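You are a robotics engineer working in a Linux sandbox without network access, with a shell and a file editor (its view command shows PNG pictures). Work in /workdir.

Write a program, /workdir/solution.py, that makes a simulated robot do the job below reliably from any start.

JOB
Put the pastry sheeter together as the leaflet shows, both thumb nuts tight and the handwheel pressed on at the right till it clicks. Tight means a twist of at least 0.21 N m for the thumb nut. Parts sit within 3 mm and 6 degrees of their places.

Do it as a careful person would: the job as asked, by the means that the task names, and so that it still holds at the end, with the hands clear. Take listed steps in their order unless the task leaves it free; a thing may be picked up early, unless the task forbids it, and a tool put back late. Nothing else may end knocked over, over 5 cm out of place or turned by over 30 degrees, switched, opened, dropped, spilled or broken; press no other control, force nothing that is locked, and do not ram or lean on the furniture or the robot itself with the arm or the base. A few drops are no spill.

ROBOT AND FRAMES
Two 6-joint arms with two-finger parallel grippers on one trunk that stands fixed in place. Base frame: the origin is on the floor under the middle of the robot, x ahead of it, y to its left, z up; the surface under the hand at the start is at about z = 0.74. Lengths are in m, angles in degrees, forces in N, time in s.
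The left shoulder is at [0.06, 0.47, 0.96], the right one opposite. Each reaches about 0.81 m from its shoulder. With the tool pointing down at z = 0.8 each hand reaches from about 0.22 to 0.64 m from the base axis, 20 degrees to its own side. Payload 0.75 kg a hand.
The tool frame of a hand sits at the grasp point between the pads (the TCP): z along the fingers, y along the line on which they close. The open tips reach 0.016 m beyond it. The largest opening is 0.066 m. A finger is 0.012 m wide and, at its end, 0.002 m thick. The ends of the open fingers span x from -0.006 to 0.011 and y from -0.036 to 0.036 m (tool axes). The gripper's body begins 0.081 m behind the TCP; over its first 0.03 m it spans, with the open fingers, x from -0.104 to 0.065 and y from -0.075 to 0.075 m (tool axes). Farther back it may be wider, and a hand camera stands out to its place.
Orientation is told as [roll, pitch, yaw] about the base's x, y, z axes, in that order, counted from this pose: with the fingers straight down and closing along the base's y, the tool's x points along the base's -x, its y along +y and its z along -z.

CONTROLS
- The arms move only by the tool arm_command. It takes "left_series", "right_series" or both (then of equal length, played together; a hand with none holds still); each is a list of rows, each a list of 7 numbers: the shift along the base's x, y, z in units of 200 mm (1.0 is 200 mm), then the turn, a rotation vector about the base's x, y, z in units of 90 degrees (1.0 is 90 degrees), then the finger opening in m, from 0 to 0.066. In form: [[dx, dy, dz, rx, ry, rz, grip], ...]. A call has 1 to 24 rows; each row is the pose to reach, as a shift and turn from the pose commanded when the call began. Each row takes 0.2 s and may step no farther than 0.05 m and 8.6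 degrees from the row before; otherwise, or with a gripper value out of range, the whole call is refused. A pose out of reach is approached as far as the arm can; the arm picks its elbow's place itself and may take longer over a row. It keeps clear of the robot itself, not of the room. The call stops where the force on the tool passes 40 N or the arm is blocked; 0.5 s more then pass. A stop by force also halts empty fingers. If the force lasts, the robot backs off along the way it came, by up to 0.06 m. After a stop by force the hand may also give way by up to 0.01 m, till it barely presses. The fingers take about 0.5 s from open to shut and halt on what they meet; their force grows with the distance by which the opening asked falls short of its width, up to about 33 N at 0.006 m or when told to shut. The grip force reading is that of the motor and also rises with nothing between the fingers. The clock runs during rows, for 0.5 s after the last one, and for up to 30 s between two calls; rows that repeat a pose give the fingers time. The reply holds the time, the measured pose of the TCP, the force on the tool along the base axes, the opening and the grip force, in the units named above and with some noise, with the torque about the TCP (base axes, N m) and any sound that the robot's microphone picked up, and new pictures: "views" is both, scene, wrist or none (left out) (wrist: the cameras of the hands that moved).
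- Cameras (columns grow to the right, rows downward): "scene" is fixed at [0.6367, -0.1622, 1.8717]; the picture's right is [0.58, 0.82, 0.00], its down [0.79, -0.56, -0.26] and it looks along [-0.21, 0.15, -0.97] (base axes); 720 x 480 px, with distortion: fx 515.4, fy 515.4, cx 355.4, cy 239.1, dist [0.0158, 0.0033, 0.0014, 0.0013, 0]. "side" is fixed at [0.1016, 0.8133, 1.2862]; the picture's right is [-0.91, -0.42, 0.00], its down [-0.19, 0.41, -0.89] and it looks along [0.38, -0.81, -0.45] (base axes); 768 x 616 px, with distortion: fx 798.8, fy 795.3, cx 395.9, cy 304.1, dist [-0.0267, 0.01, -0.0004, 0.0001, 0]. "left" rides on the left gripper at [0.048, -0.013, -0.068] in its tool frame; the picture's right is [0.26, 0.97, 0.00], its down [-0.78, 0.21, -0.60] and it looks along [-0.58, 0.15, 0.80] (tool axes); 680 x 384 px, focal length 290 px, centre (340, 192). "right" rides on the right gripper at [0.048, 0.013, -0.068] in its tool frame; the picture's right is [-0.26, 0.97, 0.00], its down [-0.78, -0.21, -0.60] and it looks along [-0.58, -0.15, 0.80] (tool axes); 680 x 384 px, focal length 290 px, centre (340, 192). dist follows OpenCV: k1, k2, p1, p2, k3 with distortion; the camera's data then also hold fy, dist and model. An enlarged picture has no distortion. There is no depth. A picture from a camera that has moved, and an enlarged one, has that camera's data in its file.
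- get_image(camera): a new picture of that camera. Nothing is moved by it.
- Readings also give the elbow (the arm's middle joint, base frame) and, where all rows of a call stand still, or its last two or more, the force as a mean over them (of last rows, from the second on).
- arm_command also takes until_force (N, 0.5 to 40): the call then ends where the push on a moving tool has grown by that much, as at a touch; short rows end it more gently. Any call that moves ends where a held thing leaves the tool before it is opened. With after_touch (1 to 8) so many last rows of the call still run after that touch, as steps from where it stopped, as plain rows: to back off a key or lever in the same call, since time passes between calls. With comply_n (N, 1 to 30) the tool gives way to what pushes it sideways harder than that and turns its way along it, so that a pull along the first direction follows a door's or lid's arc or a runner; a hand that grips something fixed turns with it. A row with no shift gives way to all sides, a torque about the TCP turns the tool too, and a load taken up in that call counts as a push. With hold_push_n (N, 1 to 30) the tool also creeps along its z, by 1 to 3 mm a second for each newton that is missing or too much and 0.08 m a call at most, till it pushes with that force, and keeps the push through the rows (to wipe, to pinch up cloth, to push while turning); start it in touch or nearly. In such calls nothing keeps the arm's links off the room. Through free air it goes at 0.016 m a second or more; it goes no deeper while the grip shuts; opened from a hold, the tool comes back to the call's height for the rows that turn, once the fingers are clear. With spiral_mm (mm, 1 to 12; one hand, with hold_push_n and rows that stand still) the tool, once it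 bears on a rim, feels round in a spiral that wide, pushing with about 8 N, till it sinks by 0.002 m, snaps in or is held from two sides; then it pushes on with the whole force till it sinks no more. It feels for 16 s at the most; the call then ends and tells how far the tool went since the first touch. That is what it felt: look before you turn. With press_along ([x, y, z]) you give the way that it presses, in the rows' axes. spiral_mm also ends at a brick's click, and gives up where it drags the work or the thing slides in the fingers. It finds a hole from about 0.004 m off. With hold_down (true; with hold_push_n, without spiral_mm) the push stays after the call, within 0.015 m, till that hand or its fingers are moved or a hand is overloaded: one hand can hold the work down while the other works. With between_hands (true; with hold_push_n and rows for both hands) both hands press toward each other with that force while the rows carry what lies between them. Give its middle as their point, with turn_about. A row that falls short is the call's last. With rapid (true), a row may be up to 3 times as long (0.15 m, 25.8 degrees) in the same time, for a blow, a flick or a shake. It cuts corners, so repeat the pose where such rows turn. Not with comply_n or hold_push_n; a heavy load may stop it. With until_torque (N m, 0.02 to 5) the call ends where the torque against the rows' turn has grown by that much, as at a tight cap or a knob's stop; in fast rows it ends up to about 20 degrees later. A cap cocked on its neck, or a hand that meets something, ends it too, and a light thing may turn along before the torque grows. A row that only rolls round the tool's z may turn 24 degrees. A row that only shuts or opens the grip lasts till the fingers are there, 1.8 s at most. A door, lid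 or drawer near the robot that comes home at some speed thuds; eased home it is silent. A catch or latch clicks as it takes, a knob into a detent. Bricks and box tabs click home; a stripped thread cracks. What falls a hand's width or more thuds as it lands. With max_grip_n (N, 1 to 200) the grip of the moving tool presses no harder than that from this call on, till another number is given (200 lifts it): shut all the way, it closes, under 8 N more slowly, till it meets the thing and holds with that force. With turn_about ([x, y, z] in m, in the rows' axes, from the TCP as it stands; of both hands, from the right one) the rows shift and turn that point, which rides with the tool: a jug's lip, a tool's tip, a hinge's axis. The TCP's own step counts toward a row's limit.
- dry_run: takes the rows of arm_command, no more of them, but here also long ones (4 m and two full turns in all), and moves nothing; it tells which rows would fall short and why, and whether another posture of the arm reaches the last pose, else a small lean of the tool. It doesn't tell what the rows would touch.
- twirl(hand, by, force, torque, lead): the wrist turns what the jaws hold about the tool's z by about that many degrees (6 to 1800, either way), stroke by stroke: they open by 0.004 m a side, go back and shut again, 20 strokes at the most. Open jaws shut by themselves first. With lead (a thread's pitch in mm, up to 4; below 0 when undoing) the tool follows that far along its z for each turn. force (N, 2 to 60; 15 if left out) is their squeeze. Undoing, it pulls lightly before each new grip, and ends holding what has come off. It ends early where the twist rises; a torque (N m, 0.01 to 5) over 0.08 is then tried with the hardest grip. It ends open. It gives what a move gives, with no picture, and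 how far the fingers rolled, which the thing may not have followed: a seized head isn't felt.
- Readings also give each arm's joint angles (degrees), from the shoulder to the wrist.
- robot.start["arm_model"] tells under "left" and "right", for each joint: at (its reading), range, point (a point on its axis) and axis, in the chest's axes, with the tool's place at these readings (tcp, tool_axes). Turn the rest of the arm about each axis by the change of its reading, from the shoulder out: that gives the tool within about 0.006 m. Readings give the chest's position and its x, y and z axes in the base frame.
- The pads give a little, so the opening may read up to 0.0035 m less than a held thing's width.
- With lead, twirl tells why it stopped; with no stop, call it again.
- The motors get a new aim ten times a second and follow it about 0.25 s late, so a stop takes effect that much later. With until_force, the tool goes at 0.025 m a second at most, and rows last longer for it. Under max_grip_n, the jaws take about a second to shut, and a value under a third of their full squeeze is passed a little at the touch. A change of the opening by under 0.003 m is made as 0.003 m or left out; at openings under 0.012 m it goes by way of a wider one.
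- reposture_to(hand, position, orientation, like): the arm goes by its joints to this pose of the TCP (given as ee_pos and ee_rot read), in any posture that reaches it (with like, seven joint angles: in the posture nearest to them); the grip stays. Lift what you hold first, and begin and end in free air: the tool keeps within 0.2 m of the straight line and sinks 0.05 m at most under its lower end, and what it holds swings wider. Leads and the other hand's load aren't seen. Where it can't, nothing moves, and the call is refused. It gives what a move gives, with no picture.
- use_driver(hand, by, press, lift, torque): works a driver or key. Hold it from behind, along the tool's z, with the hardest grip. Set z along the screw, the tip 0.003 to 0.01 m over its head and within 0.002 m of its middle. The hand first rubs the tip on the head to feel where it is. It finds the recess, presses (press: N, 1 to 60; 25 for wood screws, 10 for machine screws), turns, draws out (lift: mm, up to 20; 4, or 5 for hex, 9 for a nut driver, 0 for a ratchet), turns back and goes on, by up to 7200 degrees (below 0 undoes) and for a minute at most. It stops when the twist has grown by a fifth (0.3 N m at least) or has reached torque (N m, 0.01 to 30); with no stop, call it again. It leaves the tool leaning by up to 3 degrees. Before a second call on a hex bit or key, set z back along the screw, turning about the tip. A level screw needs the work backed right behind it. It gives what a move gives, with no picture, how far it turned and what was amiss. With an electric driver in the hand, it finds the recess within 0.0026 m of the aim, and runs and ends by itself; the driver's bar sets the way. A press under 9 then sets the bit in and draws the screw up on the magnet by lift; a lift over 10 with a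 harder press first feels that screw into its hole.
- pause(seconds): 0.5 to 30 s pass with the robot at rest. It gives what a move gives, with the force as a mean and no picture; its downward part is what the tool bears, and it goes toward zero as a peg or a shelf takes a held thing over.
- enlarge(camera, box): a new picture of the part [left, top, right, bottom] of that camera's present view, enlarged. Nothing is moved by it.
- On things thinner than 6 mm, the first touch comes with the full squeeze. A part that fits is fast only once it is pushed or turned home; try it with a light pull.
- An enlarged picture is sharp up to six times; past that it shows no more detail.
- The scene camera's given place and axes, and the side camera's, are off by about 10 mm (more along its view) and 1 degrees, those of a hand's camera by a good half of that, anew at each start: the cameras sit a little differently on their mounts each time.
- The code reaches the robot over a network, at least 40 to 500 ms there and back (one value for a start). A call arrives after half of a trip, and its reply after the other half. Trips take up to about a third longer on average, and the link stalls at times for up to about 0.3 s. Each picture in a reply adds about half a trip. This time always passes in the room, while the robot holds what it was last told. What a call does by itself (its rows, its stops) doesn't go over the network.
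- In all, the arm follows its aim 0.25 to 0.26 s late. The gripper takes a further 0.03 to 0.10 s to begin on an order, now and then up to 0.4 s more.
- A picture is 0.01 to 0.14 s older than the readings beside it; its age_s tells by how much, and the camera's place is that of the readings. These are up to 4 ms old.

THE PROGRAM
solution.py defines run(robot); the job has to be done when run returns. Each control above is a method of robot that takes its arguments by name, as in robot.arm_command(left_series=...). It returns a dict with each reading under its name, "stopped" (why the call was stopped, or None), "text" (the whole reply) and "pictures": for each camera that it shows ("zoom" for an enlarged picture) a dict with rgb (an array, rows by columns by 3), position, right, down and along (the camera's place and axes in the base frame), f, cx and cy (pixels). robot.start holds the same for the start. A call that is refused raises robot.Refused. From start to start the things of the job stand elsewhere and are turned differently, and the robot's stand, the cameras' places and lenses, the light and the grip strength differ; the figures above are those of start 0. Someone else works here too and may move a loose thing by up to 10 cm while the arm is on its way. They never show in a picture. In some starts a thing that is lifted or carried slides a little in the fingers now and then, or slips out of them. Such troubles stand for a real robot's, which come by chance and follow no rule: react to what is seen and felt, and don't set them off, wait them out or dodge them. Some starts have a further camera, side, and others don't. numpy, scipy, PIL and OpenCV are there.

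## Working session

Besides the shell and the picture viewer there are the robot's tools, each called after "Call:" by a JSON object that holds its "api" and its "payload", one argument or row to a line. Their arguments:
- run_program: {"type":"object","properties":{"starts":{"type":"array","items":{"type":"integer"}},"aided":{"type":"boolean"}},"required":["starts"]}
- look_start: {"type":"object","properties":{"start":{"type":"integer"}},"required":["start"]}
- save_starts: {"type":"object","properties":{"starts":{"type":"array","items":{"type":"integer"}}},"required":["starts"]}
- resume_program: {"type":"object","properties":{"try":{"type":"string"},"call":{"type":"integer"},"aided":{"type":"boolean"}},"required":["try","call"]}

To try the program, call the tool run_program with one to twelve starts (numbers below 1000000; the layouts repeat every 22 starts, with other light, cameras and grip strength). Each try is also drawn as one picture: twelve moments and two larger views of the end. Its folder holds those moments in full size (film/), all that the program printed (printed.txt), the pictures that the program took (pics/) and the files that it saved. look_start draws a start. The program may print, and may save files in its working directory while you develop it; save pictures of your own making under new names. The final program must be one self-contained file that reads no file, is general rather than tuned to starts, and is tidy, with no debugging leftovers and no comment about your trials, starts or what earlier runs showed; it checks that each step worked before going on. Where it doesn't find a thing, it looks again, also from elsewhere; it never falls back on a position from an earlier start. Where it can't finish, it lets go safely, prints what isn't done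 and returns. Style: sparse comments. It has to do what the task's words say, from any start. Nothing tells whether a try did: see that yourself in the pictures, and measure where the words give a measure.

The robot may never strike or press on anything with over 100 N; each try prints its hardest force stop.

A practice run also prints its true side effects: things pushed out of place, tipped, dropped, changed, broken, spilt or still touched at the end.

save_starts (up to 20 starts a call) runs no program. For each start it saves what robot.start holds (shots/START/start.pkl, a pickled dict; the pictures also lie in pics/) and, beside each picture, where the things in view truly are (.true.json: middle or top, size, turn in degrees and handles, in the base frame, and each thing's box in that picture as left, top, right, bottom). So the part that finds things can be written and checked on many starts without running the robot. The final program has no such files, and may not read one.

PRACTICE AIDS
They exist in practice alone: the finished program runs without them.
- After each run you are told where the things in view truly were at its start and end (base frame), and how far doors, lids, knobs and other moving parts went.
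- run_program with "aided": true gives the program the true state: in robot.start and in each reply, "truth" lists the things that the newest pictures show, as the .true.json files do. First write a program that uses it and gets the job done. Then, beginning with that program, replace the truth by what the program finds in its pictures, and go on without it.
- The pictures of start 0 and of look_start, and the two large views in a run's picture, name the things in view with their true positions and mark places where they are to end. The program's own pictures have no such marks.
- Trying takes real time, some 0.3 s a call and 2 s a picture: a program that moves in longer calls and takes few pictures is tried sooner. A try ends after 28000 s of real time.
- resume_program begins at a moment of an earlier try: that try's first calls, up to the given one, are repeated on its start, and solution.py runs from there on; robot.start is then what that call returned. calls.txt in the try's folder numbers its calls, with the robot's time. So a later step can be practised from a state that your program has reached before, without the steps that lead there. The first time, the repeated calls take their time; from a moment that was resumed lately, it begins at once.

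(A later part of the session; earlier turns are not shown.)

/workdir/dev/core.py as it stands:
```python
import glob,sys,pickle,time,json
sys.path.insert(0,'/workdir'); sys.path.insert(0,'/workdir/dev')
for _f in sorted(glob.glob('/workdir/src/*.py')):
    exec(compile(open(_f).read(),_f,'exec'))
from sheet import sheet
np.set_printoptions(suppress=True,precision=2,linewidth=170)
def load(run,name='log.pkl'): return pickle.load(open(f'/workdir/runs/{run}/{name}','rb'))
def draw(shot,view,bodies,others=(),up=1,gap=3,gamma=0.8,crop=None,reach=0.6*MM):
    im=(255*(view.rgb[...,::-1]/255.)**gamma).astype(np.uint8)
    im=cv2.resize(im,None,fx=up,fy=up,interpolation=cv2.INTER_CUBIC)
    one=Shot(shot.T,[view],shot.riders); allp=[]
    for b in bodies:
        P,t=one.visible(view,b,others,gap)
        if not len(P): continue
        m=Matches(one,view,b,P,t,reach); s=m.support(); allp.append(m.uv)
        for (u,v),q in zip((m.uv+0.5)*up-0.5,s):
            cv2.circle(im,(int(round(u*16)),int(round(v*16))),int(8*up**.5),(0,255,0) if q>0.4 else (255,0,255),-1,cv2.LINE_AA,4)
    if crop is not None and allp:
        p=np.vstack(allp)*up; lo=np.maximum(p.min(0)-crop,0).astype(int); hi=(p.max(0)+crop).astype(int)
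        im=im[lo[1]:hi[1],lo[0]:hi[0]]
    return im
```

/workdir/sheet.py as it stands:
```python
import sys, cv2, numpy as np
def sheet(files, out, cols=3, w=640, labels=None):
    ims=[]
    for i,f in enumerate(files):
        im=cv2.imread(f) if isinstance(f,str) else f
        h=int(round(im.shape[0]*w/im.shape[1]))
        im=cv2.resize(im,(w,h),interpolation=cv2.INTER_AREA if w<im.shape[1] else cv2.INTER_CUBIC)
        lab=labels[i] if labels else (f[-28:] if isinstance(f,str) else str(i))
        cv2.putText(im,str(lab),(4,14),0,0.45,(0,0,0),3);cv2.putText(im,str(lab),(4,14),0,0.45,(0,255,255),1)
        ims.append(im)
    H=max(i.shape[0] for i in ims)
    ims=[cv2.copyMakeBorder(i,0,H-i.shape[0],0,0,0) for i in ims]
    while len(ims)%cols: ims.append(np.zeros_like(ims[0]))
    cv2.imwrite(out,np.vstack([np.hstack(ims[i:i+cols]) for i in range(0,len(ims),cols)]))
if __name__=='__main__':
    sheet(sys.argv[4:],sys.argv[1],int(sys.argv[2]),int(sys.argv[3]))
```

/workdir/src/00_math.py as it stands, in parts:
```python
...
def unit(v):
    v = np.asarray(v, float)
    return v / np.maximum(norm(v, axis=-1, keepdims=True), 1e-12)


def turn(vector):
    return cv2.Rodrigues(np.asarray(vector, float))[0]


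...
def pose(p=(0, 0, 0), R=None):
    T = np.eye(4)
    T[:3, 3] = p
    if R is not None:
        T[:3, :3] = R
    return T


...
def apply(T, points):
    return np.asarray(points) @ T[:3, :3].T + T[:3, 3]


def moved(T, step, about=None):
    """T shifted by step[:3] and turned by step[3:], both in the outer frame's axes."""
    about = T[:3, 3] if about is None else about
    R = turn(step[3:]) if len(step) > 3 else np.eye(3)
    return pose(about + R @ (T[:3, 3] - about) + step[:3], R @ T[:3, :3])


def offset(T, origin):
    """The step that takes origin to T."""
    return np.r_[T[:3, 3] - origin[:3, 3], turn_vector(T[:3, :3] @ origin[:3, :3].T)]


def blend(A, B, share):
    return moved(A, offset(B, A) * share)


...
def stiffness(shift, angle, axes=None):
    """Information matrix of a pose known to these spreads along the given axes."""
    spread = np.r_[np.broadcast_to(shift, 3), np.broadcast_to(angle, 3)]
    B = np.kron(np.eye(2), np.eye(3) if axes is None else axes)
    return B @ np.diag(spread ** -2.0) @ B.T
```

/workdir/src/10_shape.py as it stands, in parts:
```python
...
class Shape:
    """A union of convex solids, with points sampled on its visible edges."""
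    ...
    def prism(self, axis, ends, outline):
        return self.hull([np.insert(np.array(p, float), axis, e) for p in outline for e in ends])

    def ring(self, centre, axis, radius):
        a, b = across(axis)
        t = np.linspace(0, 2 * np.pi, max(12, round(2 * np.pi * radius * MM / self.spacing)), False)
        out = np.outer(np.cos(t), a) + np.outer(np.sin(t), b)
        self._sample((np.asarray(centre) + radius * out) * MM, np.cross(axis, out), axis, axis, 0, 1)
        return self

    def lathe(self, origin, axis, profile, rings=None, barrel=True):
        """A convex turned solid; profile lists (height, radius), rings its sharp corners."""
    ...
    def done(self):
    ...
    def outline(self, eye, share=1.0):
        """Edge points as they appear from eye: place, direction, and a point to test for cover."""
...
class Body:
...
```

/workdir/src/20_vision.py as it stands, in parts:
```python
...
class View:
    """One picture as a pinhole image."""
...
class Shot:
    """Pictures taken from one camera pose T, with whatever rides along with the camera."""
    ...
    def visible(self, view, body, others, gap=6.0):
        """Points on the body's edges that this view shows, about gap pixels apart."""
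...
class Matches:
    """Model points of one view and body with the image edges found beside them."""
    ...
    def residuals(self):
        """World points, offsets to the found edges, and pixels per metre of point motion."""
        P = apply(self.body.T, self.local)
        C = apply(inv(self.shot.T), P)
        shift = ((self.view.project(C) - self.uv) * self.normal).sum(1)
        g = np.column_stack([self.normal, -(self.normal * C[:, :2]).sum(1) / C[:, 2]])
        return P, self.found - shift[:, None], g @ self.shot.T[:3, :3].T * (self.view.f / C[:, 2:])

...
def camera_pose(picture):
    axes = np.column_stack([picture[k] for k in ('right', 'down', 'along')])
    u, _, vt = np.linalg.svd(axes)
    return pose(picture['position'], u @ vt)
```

```bash
cd /workdir; cat > dev/pm.py <<'E'
from core import *
class NS(dict):
    __getattr__=dict.__getitem__
def frame(p):
    s=Shape(); s.box((-p.bx,p.bx),(-100,100),(0,p.bz),p.bb)
    for i,j in itertools.product((-1,1),(-1,1)):
        s.lathe((i*p.px,j*p.py,0),Z,[(p.bz,p.pr),(p.ps,p.pr)])
        s.lathe((i*p.px,j*p.py,0),Z,[(p.ps,p.nr),(p.pz-3,p.nr),(p.pz,1.2)],rings=[0])
        s.prism(1,(j*p.y0,j*p.y1),[(i*p.ui,p.bz),(i*p.uo,p.bz),(i*p.uo,p.ut),(i*(p.ui+p.cx),p.ut),(i*p.ui,p.ut-p.cz)])
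        s.box((i*p.ra,i*p.rb),(j*p.r0,j*p.r1),(p.bz,p.rz))
    for j in(-1,1):
        s.box((-p.ui,p.ui),(j*p.y0,j*p.y1),(p.bz,p.fz))
        s.lathe((-j*p.sx,j*p.sy,0),Z,[(p.ut,p.sr),(p.sz-p.sc,p.sr),(p.sz,p.st)],rings=[0,2])
        s.box((-p.g1,-p.g0),(j*p.h0,j*p.h2),(p.gb,p.gt))
        s.box((-p.g3,-p.g2),(j*p.h0,j*p.h2),(p.gb,p.gf))
        s.box((-p.g2,-p.g1),(j*p.h1,j*p.h2),(p.gb,p.ge))
        s.box((-p.g2,-p.g1),(j*p.h0,j*p.h1),(p.gb,p.gs))
    return s.done()
P={}
P['frame']=NS(bx=85,bz=12,bb=2,px=62.3,py=78.5,pr=7.5,ps=72,nr=3,pz=84,y0=78.5,y1=92.5,ui=12,uo=30,ut=132.5,cx=2,cz=3,ra=24.2,rb=27.2,r0=30,r1=60,rz=16,fz=36,sx=21,sy=85.5,sr=3.8,sz=153,sc=1.5,st=2.7,
  g0=30,g1=33,g2=38,g3=41,h0=74,h1=81,h2=85,gb=91,gt=130,gf=125,ge=125,gs=96)
def block(p):
    s=Shape(0.35); notch=p.get('nf')
    for (y0,y1),w,c,cz in(((-p.t,-p.g),p.w,p.c,p.cz),((-p.g,p.g),p.k,p.kc,p.kz),((p.g,p.t),p.w,p.c,p.cz)):
        top=notch or p.h
        s.prism(1,(y0,y1),[(i*x,z) for i in(-1,1) for x,z in((w-c,0),(w,cz),(w,top))])
        if notch:
            for i in(-1,1): s.prism(1,(y0,y1),[(i*x,z) for x,z in((p.n,top),(w,top),(w,p.h),(p.n+p.m,p.h),(p.n,p.h-p.mz))])
    return s.done()
P['bearing']=NS(t=10.5,g=7.6,w=17,k=11.4,c=1.5,cz=1.5,kc=1.5,kz=1.5,h=27,nf=14,n=6.5,m=2.5,mz=3)
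P['gap']=NS(P['bearing'],h=41,nf=28)
P['top']=NS(t=10.5,g=7.6,w=17,k=11.4,c=1.5,cz=1.5,kc=1.5,kz=1.5,h=27)
def roller(p):
    s=Shape(); s.lathe((0,0,0),Y,[(-p.l,p.r-p.c),(p.cl-p.l,p.r),(p.l-p.cl,p.r),(p.l,p.r-p.c)])
    s.lathe((0,0,0),Y,[(p.l,p.s),(p.e,p.s)]); s.lathe((0,0,0),Y,[(-p.e2,p.s),(-p.l,p.s)])
    if 'tip' in p: s.lathe((0,0,0),Y,[(-p.tip,p.tr),(p.tl-p.tip,p.k),(-p.e2,p.k)],rings=[0,2])
    return s.done()
P['wood']=NS(l=73,r=19,c=2,cl=2,s=6,e=100,e2=100)
P['steel']=NS(P['wood'],tip=117,tr=2.5,tl=4,k=4.5)
def table(p):
    s=Shape(); s.box((-p.w,p.w),(-p.l,p.l),(p.z0,p.z1))
    for i in(-1,1):
        s.box((-p.w,p.w),(i*p.li,i*p.l),(p.z1,p.h))
        s.box((i*p.s0,i*p.s1),(-p.sl,p.sl),(0,p.z0))
        s.box((-p.tw,p.tw),(i*p.l,i*p.e),(p.z0,p.z1)); s.ring((0,i*p.hy,p.z1),Z,p.hr)
    return s.done()
P['table']=NS(w=28,l=67,z0=10,z1=13,li=65,h=23,s0=23,s1=25,sl=62,tw=12,e=89,hy=78.5,hr=4.5)
def guard(p): return Shape().box((-p.t,p.t),(-p.l,p.l),(0,p.h),0.5).done()
P['guard']=NS(t=1.5,l=79.5,h=45)
def bridge(p):
    s=Shape(); s.box((-p.w,p.w),(-p.l,p.l),(0,p.t)); s.box((-p.hw,p.hw),(-p.hl,p.hl),(p.t,p.h),p.b)
    for j in(-1,1): s.ring((-j*p.x,j*p.y,p.t),Z,p.r)
    return s.done()
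P['bridge']=NS(w=30,l=96,t=6,hw=7,hl=35,h=28,b=2.5,x=21,y=85.5,r=5)
def nut(p):
    s=Shape(0.35); s.lathe((0,0,0),Z,[(0,p.hr),(p.hh,p.hr)]); s.lathe((0,0,0),Z,[(p.hh,p.r-p.c),(p.hh+p.c,p.r),(p.h-p.c,p.r),(p.h,p.r-p.c)],rings=[0,3])
    s.ring((0,0,p.h),Z,p.b); s.ring((0,0,0),Z,p.b0)
    return s.done()
P['nut']=NS(hr=8,hh=6,r=14.2,c=0.6,h=18,b=4.2,b0=4.8)
def wheel(p):
    s=Shape(); s.lathe((0,0,0),Y,[(-p.t,p.r-p.c),(p.cl-p.t,p.r),(p.t-p.cl,p.r),(p.t,p.r-p.c)])
    s.lathe((0,0,0),Y,[(p.t,p.hr),(p.hl,p.hr)],rings=[1]); s.lathe((0,0,0),Y,[(-p.ho,p.hr),(-p.t,p.hr)],rings=[0])
    for j in(-1,1): s.ring((0,j*p.t,0),Y,p.ri)
    s.ring((0,p.hl,0),Y,p.b)
    return s.done()
P['wheel']=NS(t=6,r=38,c=2.5,cl=2.5,hr=10,hl=14,ho=7,ri=30,b=5.5)
def pan(p):
    s=Shape()
    s.box((-p.w,p.w),(-p.l,p.l),(0,p.fl))
    for i in(-1,1):
        s.box((i*p.wi,i*p.w),(-p.l,p.l),(p.fl,p.h)); s.box((-p.wi,p.wi),(i*p.li,i*p.l),(p.fl,p.h))
    return s.done()
P['pan']=NS(w=22.5,l=75,fl=2,wi=20,li=72.5,h=16)
def mat(p): return Shape(2).box((-p.x,p.x),(-p.y,p.y),(-15,0),p.b).done()
P['mat']=NS(x=170,y=420,b=3)
B=dict(frame=frame,bearing=block,gap=block,top=block,wood=roller,steel=roller,table=table,guard=guard,bridge=bridge,nut=nut,wheel=wheel,pan=pan,mat=mat)
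from scipy.spatial import cKDTree
def calibrate(build,p,obs,fixed=(),reaches=(2,1.2,0.8,0.6,0.5,0.4),ps=1.0,verbose=True):
    """obs: list of (shot, body, others); body pose is refitted per entry"""
    keys=[k for k in p if k not in fixed]; p0=np.array([p[k] for k in keys],float)
    for reach in reaches:
        S=build(p); alt=[build(NS(p,**{k:p[k]+0.04})) for k in keys]
        n=len(keys); H=np.eye(n)/ps**2; b=(p0-[p[k] for k in keys])/ps**2; sc=[]
        for shots,body,others in obs:
            body.shape=S
            f=fit(body,shots,[body],others,reach*MM,stiffness(0.01,0.1)); sc.append(f.score)
            A=np.zeros((n+6,n+6)); A[n:,n:]=stiffness(0.01,0.1); c=np.zeros(n+6)
            for shot in shots:
              eye=apply(inv(body.T),shot.T[:3,3]); outs=[a.outline(eye) for a in alt]
              trees=[cKDTree(np.c_[o[0],0.002*np.abs(o[1])]) for o in outs]
              for view in shot.views:
                Pw,t=shot.visible(view,body,others,4)
                if len(Pw)<3: continue
                m=Matches(shot,view,body,Pw,t,reach*MM); Pw,r,g=m.residuals()
                spread=np.maximum(m.reach*0.4,0.8)[:,None]
                w=m.weight*np.exp(-0.5*(r/spread)**2); w/=w.sum(1,keepdims=True)+0.12; w/=2+(0.1*MM/m.pixel[:,None])**2
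                tl=t@body.T[:3,:3]; J=[]
                for o,tr in zip(outs,trees):
                    _,i=tr.query(np.c_[m.local,0.002*np.abs(tl)]); d=o[0][i]-m.local; d-=tl*(d*tl).sum(1)[:,None]
                    d[norm(d,axis=1)>0.1*MM]=0
                    J.append(((d@body.T[:3,:3].T)*g).sum(1)/0.04)
                J=np.c_[np.array(J).T,g,np.cross(Pw-body.T[:3,3],g)]
                A+=J.T@(J*w.sum(1)[:,None]); c+=J.T@(w*r).sum(1)
            K=A[:n,n:]@np.linalg.inv(A[n:,n:]); H+=A[:n,:n]-K@A[n:,:n]; b+=c[:n]-K@c[n:]
        d=1.3*np.linalg.solve(H,b)
        for k,x in zip(keys,d): p[k]=p[k]+x
    sd=np.sqrt(np.diag(np.linalg.inv(H)))
    if verbose: print(', '.join(f'{k}={p[k]:.2f}'+('?' if s>0.15 else '') for k,s in zip(keys,sd)),'\n scores',np.round(sc,2))
    S=build(p)
    for o in obs: o[1].shape=S
    return S
E
cat > dev/cal_frame.py <<'E'
from pm import *
W,C=pickle.load(open('pnp0.pkl','rb'))
obs=[];S=frame(P['frame'])
for (r,i),T in C.items():
    L=load(r)['log']; ids=[i]+([7,8] if i==1 else [])
    shot=Shot(T,[View(L[k]['pic']) for k in ids]); obs.append(([shot],Body(S,pose()),[]))
t=time.time()
calibrate(frame,P['frame'],obs,fixed=['g0'],reaches=(2.5,2,1.5,1.2,1,0.8,0.6,0.6)); print(time.time()-t)
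pickle.dump(dict(P['frame']),open('p_frame.pkl','wb'))
pickle.dump((W,{k:inv(o[1].T)@o[0][0].T for k,o in zip(C,obs)}),open('pnp1.pkl','wb'))
ims=[draw(obs[i][0][0],obs[i][0][0].views[k],[obs[i][1]],up=2) for i,k in((1,1),(2,2),(3,1),(2,0))]
sheet(ims,'../v/a.png',2,1000)
E
cd dev; python3 cal_frame.py
```

```text
bx=85.00, bz=11.28, bb=1.69, px=61.81, py=77.83, pr=6.93, ps=71.47, nr=3.42, pz=84.00?, y0=78.00, y1=91.64, ui=12.13, uo=29.74, ut=130.93, cx=1.65, cz=3.19, ra=23.73, rb=27.08, r0=30.20, r1=59.70, rz=17.08, fz=36.33, sx=20.93, sy=84.83, sr=3.81, sz=151.18, sc=1.50?, st=2.90, g1=33.30, g2=38.34, g3=42.23, h0=73.00, h1=80.35, h2=84.21, gb=90.31, gt=126.04, gf=120.09, ge=122.09, gs=92.58 
 scores [0.8  0.8  0.82 0.8  0.76 0.8 ]
138.77840280532837
```

View /workdir/v/a.png

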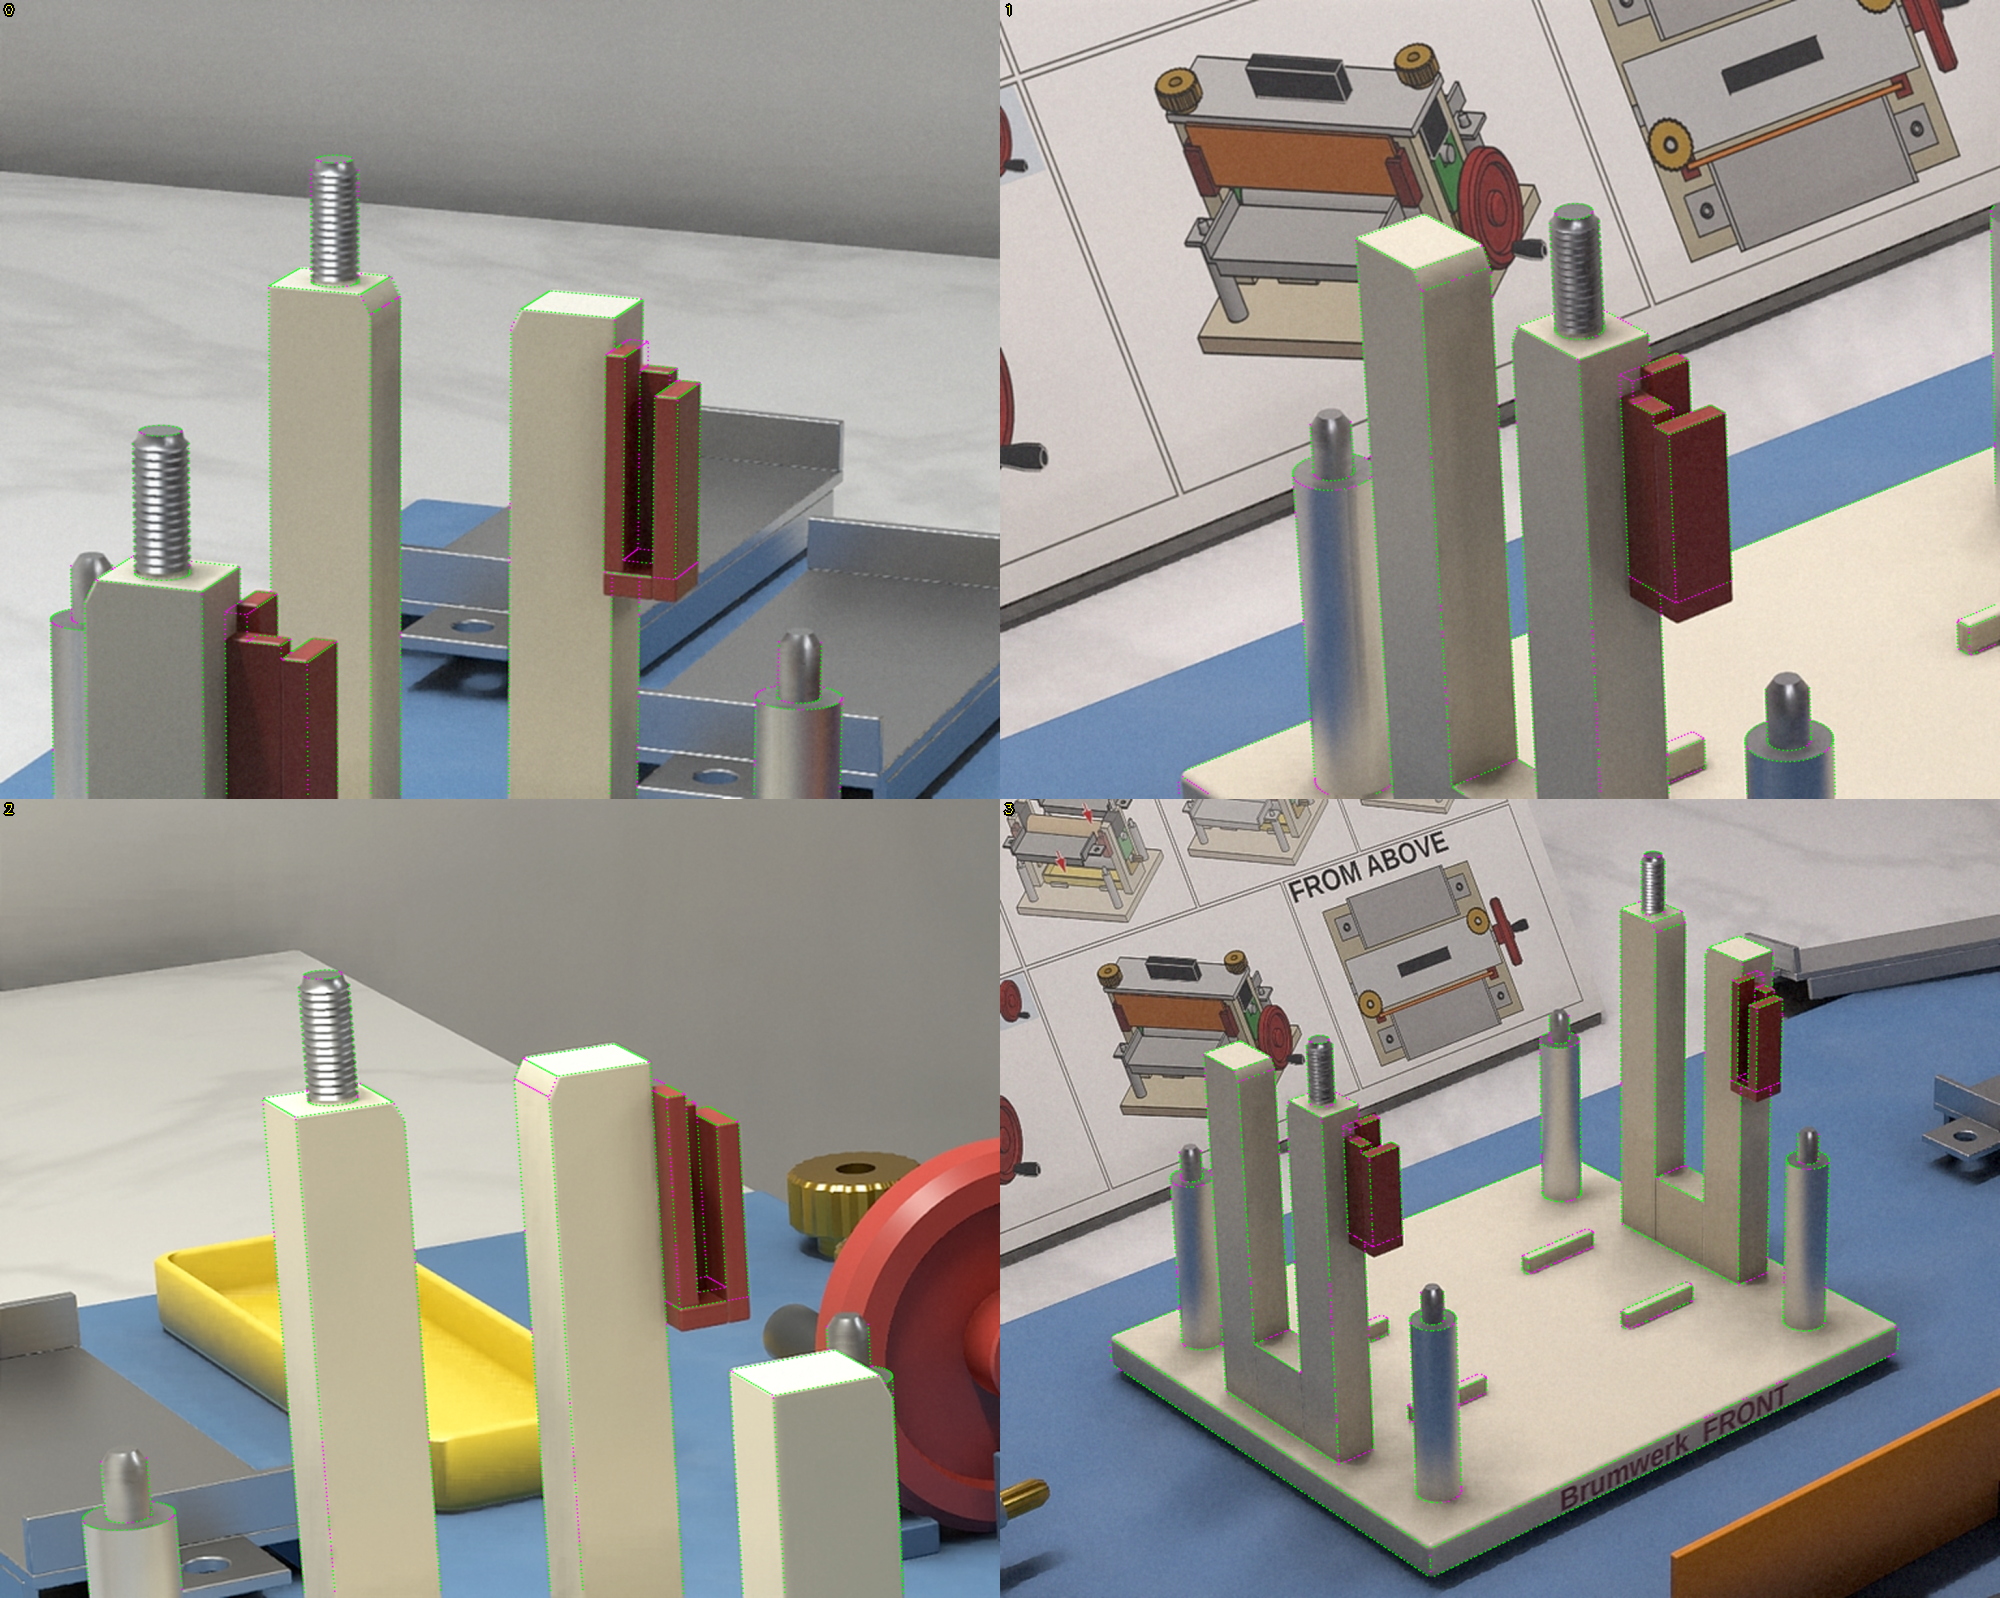

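```bash
cd /workdir
cat > src/30_kin.py <<'E'
# ---------------------------------------------------------------- arm kinematics

DOWN = np.diag([-1.0, 1.0, -1.0])
JOINTS = [0, 1, 3, 4, 5, 6]


def read_pose(reply, side):
    R = Rotation.from_euler('xyz', reply[side + '_ee_rot'], degrees=True).as_matrix()
    return pose(reply[side + '_ee_pos'], R @ DOWN)


class Chain:
    """The joints of one arm as the motors read them, in the base frame."""

    def __init__(self, start, side):
        model = start['arm_model'][side]
        chest = np.array(start['chest position'])
        self.rest = np.array(model['at'])[JOINTS] * DEG
        self.range = np.array(model['range'])[JOINTS] * DEG
        self.points = np.array(model['point'])[JOINTS] + chest
        self.axes = unit(np.array(model['axis'])[JOINTS])
        u, _, vt = np.linalg.svd(np.array(model['tool_axes']).T)
        self.tool = pose(model['tcp'] + chest, u @ vt)

    def forward(self, q):
        """The tool's pose, and a point on and the direction of each joint's axis."""
        R, p = np.eye(3), np.zeros(3)
        points, axes = np.empty((6, 3)), np.empty((6, 3))
        for i in range(6):
            points[i], axes[i] = R @ self.points[i] + p, R @ self.axes[i]
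            R = turn(axes[i] * (q[i] - self.rest[i])) @ R
            p = points[i] - R @ self.points[i]
        return pose(p, R) @ self.tool, points, axes

    def jacobian(self, q):
        T, points, axes = self.forward(q)
        return T, np.hstack([np.cross(axes, T[:3, 3] - points), axes]).T

    def solve(self, T, q):
        """Joint angles near q that reach T, or None."""
        q = np.array(q, float)
        for _ in range(25):
            at, J = self.jacobian(q)
            error = np.r_[T[:3, 3] - at[:3, 3], cv2.Rodrigues(T[:3, :3] @ at[:3, :3].T)[0].ravel()]
            if norm(error) < 2e-4:
                return q
            step = np.linalg.solve(J.T @ J + 2e-5 * np.eye(6), J.T @ error)
            q += step * min(1, 0.5 / np.abs(step).max())
        return None

    def slack(self, q):
        """How far the nearest joint is from its limit."""
        return np.minimum(q - self.range[:, 0], self.range[:, 1] - q).min()


E
cat > dev/ex1.py <<'E'
import pickle,time
class Ex:
    def __init__(s,robot,side):
        s.r=robot; s.side=side; st=robot.start; s.last=st; s.g=0.066; s.ch=Chain(st,side)
        s.cmd=pose(st[side+'_ee_pos'],DOWN); s.pic=st['pictures'][side]; s.mount=inv(read_pose(st,side))@camera_pose(s.pic)
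    @property
    def q(s): return np.array(s.last[s.side+'_joint angles'])[JOINTS]*DEG
    def ok(s,T):
        q=s.q
        for k in np.linspace(0,1,12)[1:]:
            q=s.ch.solve(blend(s.cmd,T,k),q)
            if q is None or s.ch.slack(q)<3*DEG or q[4]<12*DEG: return False
        return True
    def go(s,T,g=None,hold=1,**kw):
        if g is not None: s.g=g
        while True:
            d=offset(T,s.cmd); n=max(1,int(np.ceil(max(norm(d[:3])/0.04,norm(d[3:])/DEG/8)))); m=min(n,24-hold)
            rows=[[float(x) for x in np.r_[d[:3]*k/n/0.2,d[3:]*k/n/(np.pi/2),s.g]] for k in range(1,m+1)]; rows+=[rows[-1]]*hold
            s.last=s.r.arm_command(**{s.side+'_series':rows},**kw); s.cmd=moved(s.cmd,d*m/n)
            if s.last['stopped']: print('STOP',s.last['stopped'])
            if m==n: return s.last
    def zoom(s,uv,z):
        w,h=340/z,192/z; u=np.clip(uv[0],w,680-w); v=np.clip(uv[1],h,384-h)
        return s.r.enlarge(camera=s.side,box=[int(round(x)) for x in(u-w,v-h,u+w,v+h)])['pictures']['zoom']
    def aim(s,P,R,dist,uv=(340,110)):
        ray=unit([(uv[0]-340)/290.4,(uv[1]-192)/290.4,1])
        return pose(P-R@apply(s.mount,ray*dist),R)
    def rec(s): return dict(side=s.side,cmd=s.cmd.copy(),reply={k:v for k,v in s.last.items() if k not in('pictures','text')})
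E
cat src/00* src/10* src/20* src/30* dev/ex1.py > solution.py; cat >> solution.py <<'E'
def run(robot):
    st=robot.start; T=st['truth']; rng=np.random.default_rng(int(st['left_ee_pos'][0]*1e4))
    g=[t for t in T if t['name']=='finger guard'][0]; w=[t for t in T if t['name']=='wooden roller'][0]
    a=np.radians(w['yaw']); U=np.array([np.cos(a),np.sin(a),0])
    C=np.array(g['centre'])+0.17*U; C[2]=0.81
    A={s:Ex(robot,s) for s in ('left','right')}
    park={'left':pose([0.2,0.6,1.1],DOWN),'right':pose([0.2,-0.6,1.1],DOWN)}
    for s in A: A[s].go(park[s])
    log=[]
    for s,arm in A.items():
        n=0
        for k in range(2000):
            R=turn(np.r_[rng.normal(0,0.2,2),0])@turn(Z*rng.uniform(-1.8,1.8))@DOWN
            uv=(rng.uniform(250,430),rng.uniform(70,130))
            Tt=arm.aim(C,R,rng.uniform(0.24,0.42),uv)
            if Tt[2,3]<0.96 or Tt[0,3]>C[0]+0.08 or not arm.ok(Tt): continue
            arm.go(Tt); e=arm.rec(); e['tag']='frame'
            e['pics']=[robot.get_image(camera=s)['pictures'][s],arm.zoom(uv,2.0)]; log.append(e); n+=1
            if n==26: break
        seen=set()
        for t in T:
            if (t['centre'][1]>C[1])!=(s=='left') or t['name'] in seen: continue
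            seen.add(t['name']); n=0; big=max(t['size'])>0.1
            for k in range(300):
                R=turn(np.r_[rng.normal(0,0.3,2),0])@turn(Z*((n%3-1)*1.5+rng.uniform(-.5,.5)))@DOWN
                uv=(340,110); d=0.22 if big else 0.18
                Tt=arm.aim(np.array(t['centre']),R,d,uv)
                if Tt[2,3]<(0.86 if norm(Tt[:2,3]-C[:2])>0.2 else 0.95) or Tt[2,2]>-0.8 or not arm.ok(Tt): continue
                up=lambda M:pose([M[0,3],M[1,3],max(M[2,3],0.97)],M[:3,:3])
                if not arm.ok(up(Tt)): continue
                arm.go(up(arm.cmd),hold=0); arm.go(up(Tt),hold=0); arm.go(Tt); e=arm.rec(); e['tag']=t['name']; e['thing']=t
                e['pics']=[robot.get_image(camera=s)['pictures'][s],arm.zoom(uv,1.8 if big else 3.2 if t['name']!='handwheel' else 2.2)]; log.append(e); n+=1
                if n==3: break
        arm.go(moved(arm.cmd,Z*0.15)); arm.go(park[s])
    pickle.dump(dict(log=log,truth=T,start={k:v for k,v in st.items()}),open('log.pkl','wb'))
E
```

```text
(no output)
```

Call:
{"api": "run_program", "payload": {
  "starts": [0,1,12],
  "aided": true
}}

```text
start 0: the program ran to its end; ended at 293 s after 282 calls; force stops 0; side effects: none; picture: runs/007_start0/film.png
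truly, at the start (base frame, m): flour pan middle [0.354, -0.331, 0.763], turned -101.0 degrees; lower bearing middle [0.407, 0.236, 0.768], turned -177.0 degrees; lower bearing middle [0.351, 0.204, 0.768], turned -1.0 degrees; gap block middle [0.431, 0.154, 0.775], turned 113.0 degrees; gap block middle [0.521, 0.404, 0.775], turned -32.0 degrees; top block middle [0.498, 0.126, 0.768], turned -110.0 degrees; top block middle [0.426, 0.355, 0.768], turned 93.0 degrees; steel roller middle [0.563, 0.251, 0.777], turned -11.0 degrees; wooden roller middle [0.643, 0.243, 0.777], turned -11.0 degrees; dough table middle [0.439, -0.317, 0.766], turned -101.0 degrees; dough table middle [0.487, -0.439, 0.766], turned -102.0 degrees; finger guard middle [0.331, 0.011, 0.777], turned -101.0 degrees; bridge plate middle [0.482, 0.276, 0.777], turned -101.0 degrees; thumb nut middle [0.282, -0.286, 0.764], turned -101.0 degrees; thumb nut middle [0.354, -0.45, 0.749], turned 172.0 degrees; handwheel middle [0.314, -0.188, 0.793], turned -11.0 degrees
truly, at the end (base frame, m): flour pan middle [0.354, -0.331, 0.763], turned -101.0 degrees; lower bearing middle [0.407, 0.236, 0.768], turned -177.0 degrees; lower bearing middle [0.351, 0.204, 0.768], turned -1.0 degrees; gap block middle [0.431, 0.154, 0.775], turned 113.0 degrees; gap block middle [0.521, 0.404, 0.775], turned -32.0 degrees; top block middle [0.498, 0.126, 0.768], turned -110.0 degrees; top block middle [0.426, 0.355, 0.768], turned 93.0 degrees; steel roller middle [0.563, 0.251, 0.777], turned -11.0 degrees; wooden roller middle [0.643, 0.243, 0.777], turned -11.0 degrees; dough table middle [0.439, -0.317, 0.766], turned -101.0 degrees; dough table middle [0.487, -0.439, 0.766], turned -102.0 degrees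; finger guard middle [0.331, 0.011, 0.777], turned -101.0 degrees; bridge plate middle [0.482, 0.276, 0.777], turned -101.0 degrees; thumb nut middle [0.282, -0.286, 0.764], turned -101.0 degrees; thumb nut middle [0.354, -0.45, 0.749], turned 172.0 degrees; handwheel middle [0.314, -0.188, 0.793], turned -11.0 degrees

start 1: the program ran to its end; ended at 402 s after 327 calls; force stops 1, the hardest at 45 N; side effects: none; picture: runs/007_start1/film.png
truly, at the start (base frame, m): flour pan middle [0.474, -0.285, 0.763], turned -90.0 degrees; lower bearing middle [0.397, 0.502, 0.75], turned -87.0 degrees; lower bearing middle [0.347, 0.318, 0.768], turned 44.0 degrees; gap block middle [0.348, 0.424, 0.775], turned 173.0 degrees; gap block middle [0.45, 0.521, 0.757], turned 28.0 degrees; top block middle [0.556, 0.472, 0.768], turned 5.0 degrees; top block middle [0.479, -0.109, 0.768], turned 115.0 degrees; steel roller middle [0.565, 0.326, 0.777], turned 0.0 degrees; wooden roller middle [0.645, 0.335, 0.777], turned 0.0 degrees; dough table middle [0.554, -0.255, 0.766], turned -90.0 degrees; dough table middle [0.629, -0.332, 0.766], turned 88.0 degrees; finger guard middle [0.385, 0.045, 0.777], turned -90.0 degrees; bridge plate middle [0.481, 0.335, 0.777], turned -90.0 degrees; thumb nut middle [0.393, -0.214, 0.764], turned -145.0 degrees; thumb nut middle [0.373, -0.45, 0.749], turned 147.0 degrees; handwheel middle [0.407, -0.153, 0.793], turned 0.0 degrees
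truly, at the end (base frame, m): flour pan middle [0.474, -0.285, 0.763], turned -90.0 degrees; lower bearing middle [0.397, 0.502, 0.75], turned -87.0 degrees; lower bearing middle [0.347, 0.318, 0.768], turned 44.0 degrees; gap block middle [0.348, 0.424, 0.775], turned 173.0 degrees; gap block middle [0.45, 0.521, 0.757], turned 28.0 degrees; top block middle [0.556, 0.472, 0.768], turned 5.0 degrees; top block middle [0.479, -0.109, 0.768], turned 115.0 degrees; steel roller middle [0.565, 0.326, 0.777], turned 0.0 degrees; wooden roller middle [0.645, 0.335, 0.777], turned 0.0 degrees; dough table middle [0.554, -0.255, 0.766], turned -90.0 degrees; dough table middle [0.629, -0.332, 0.766], turned 88.0 degrees; finger guard middle [0.385, 0.045, 0.777], turned -90.0 degrees; bridge plate middle [0.481, 0.335, 0.777], turned -90.0 degrees; thumb nut middle [0.393, -0.214, 0.764], turned -145.0 degrees; thumb nut middle [0.373, -0.45, 0.749], turned 147.0 degrees; handwheel middle [0.407, -0.153, 0.793], turned 0.0 degrees
STOP stopped in row 14 (right hand): the force on the tool passed its limit at 45 N (the readings are from after the stop); the commanded pose is now the measured one

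start 12: the program ran to its end; ended at 381 s after 327 calls; force stops 0; side effects: none; picture: runs/007_start12/film.png
truly, at the start (base frame, m): flour pan middle [0.435, -0.481, 0.763], turned -81.0 degrees; lower bearing middle [0.315, 0.26, 0.768], turned 67.0 degrees; lower bearing middle [0.244, 0.23, 0.768], turned -118.0 degrees; gap block middle [0.272, 0.156, 0.775], turned 128.0 degrees; gap block middle [0.265, 0.067, 0.775], turned -81.0 degrees; top block middle [0.25, 0.012, 0.768], turned 168.0 degrees; top block middle [0.25, -0.064, 0.768], turned -128.0 degrees; steel roller middle [0.425, 0.137, 0.777], turned 9.0 degrees; wooden roller middle [0.503, 0.158, 0.777], turned 9.0 degrees; dough table middle [0.51, -0.439, 0.766], turned -81.0 degrees; dough table middle [0.666, -0.464, 0.76], turned -102.0 degrees; finger guard middle [0.294, -0.17, 0.777], turned -81.0 degrees; bridge plate middle [0.341, 0.132, 0.777], turned -81.0 degrees; thumb nut middle [0.362, -0.486, 0.764], turned -93.0 degrees; thumb nut middle [0.354, -0.565, 0.764], turned -51.0 degrees; handwheel middle [0.347, -0.362, 0.793], turned 9.0 degrees
truly, at the end (base frame, m): flour pan middle [0.435, -0.481, 0.763], turned -81.0 degrees; lower bearing middle [0.315, 0.26, 0.768], turned 67.0 degrees; lower bearing middle [0.244, 0.23, 0.768], turned -118.0 degrees; gap block middle [0.272, 0.156, 0.775], turned 128.0 degrees; gap block middle [0.265, 0.067, 0.775], turned -81.0 degrees; top block middle [0.25, 0.012, 0.768], turned 168.0 degrees; top block middle [0.25, -0.064, 0.768], turned -128.0 degrees; steel roller middle [0.425, 0.137, 0.777], turned 9.0 degrees; wooden roller middle [0.503, 0.158, 0.777], turned 9.0 degrees; dough table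 middle [0.51, -0.439, 0.766], turned -81.0 degrees; dough table middle [0.666, -0.464, 0.76], turned -102.0 degrees; finger guard middle [0.294, -0.17, 0.777], turned -81.0 degrees; bridge plate middle [0.341, 0.132, 0.777], turned -81.0 degrees; thumb nut middle [0.362, -0.486, 0.764], turned -93.0 degrees; thumb nut middle [0.354, -0.565, 0.764], turned -51.0 degrees; handwheel middle [0.347, -0.362, 0.793], turned 9.0 degrees
```

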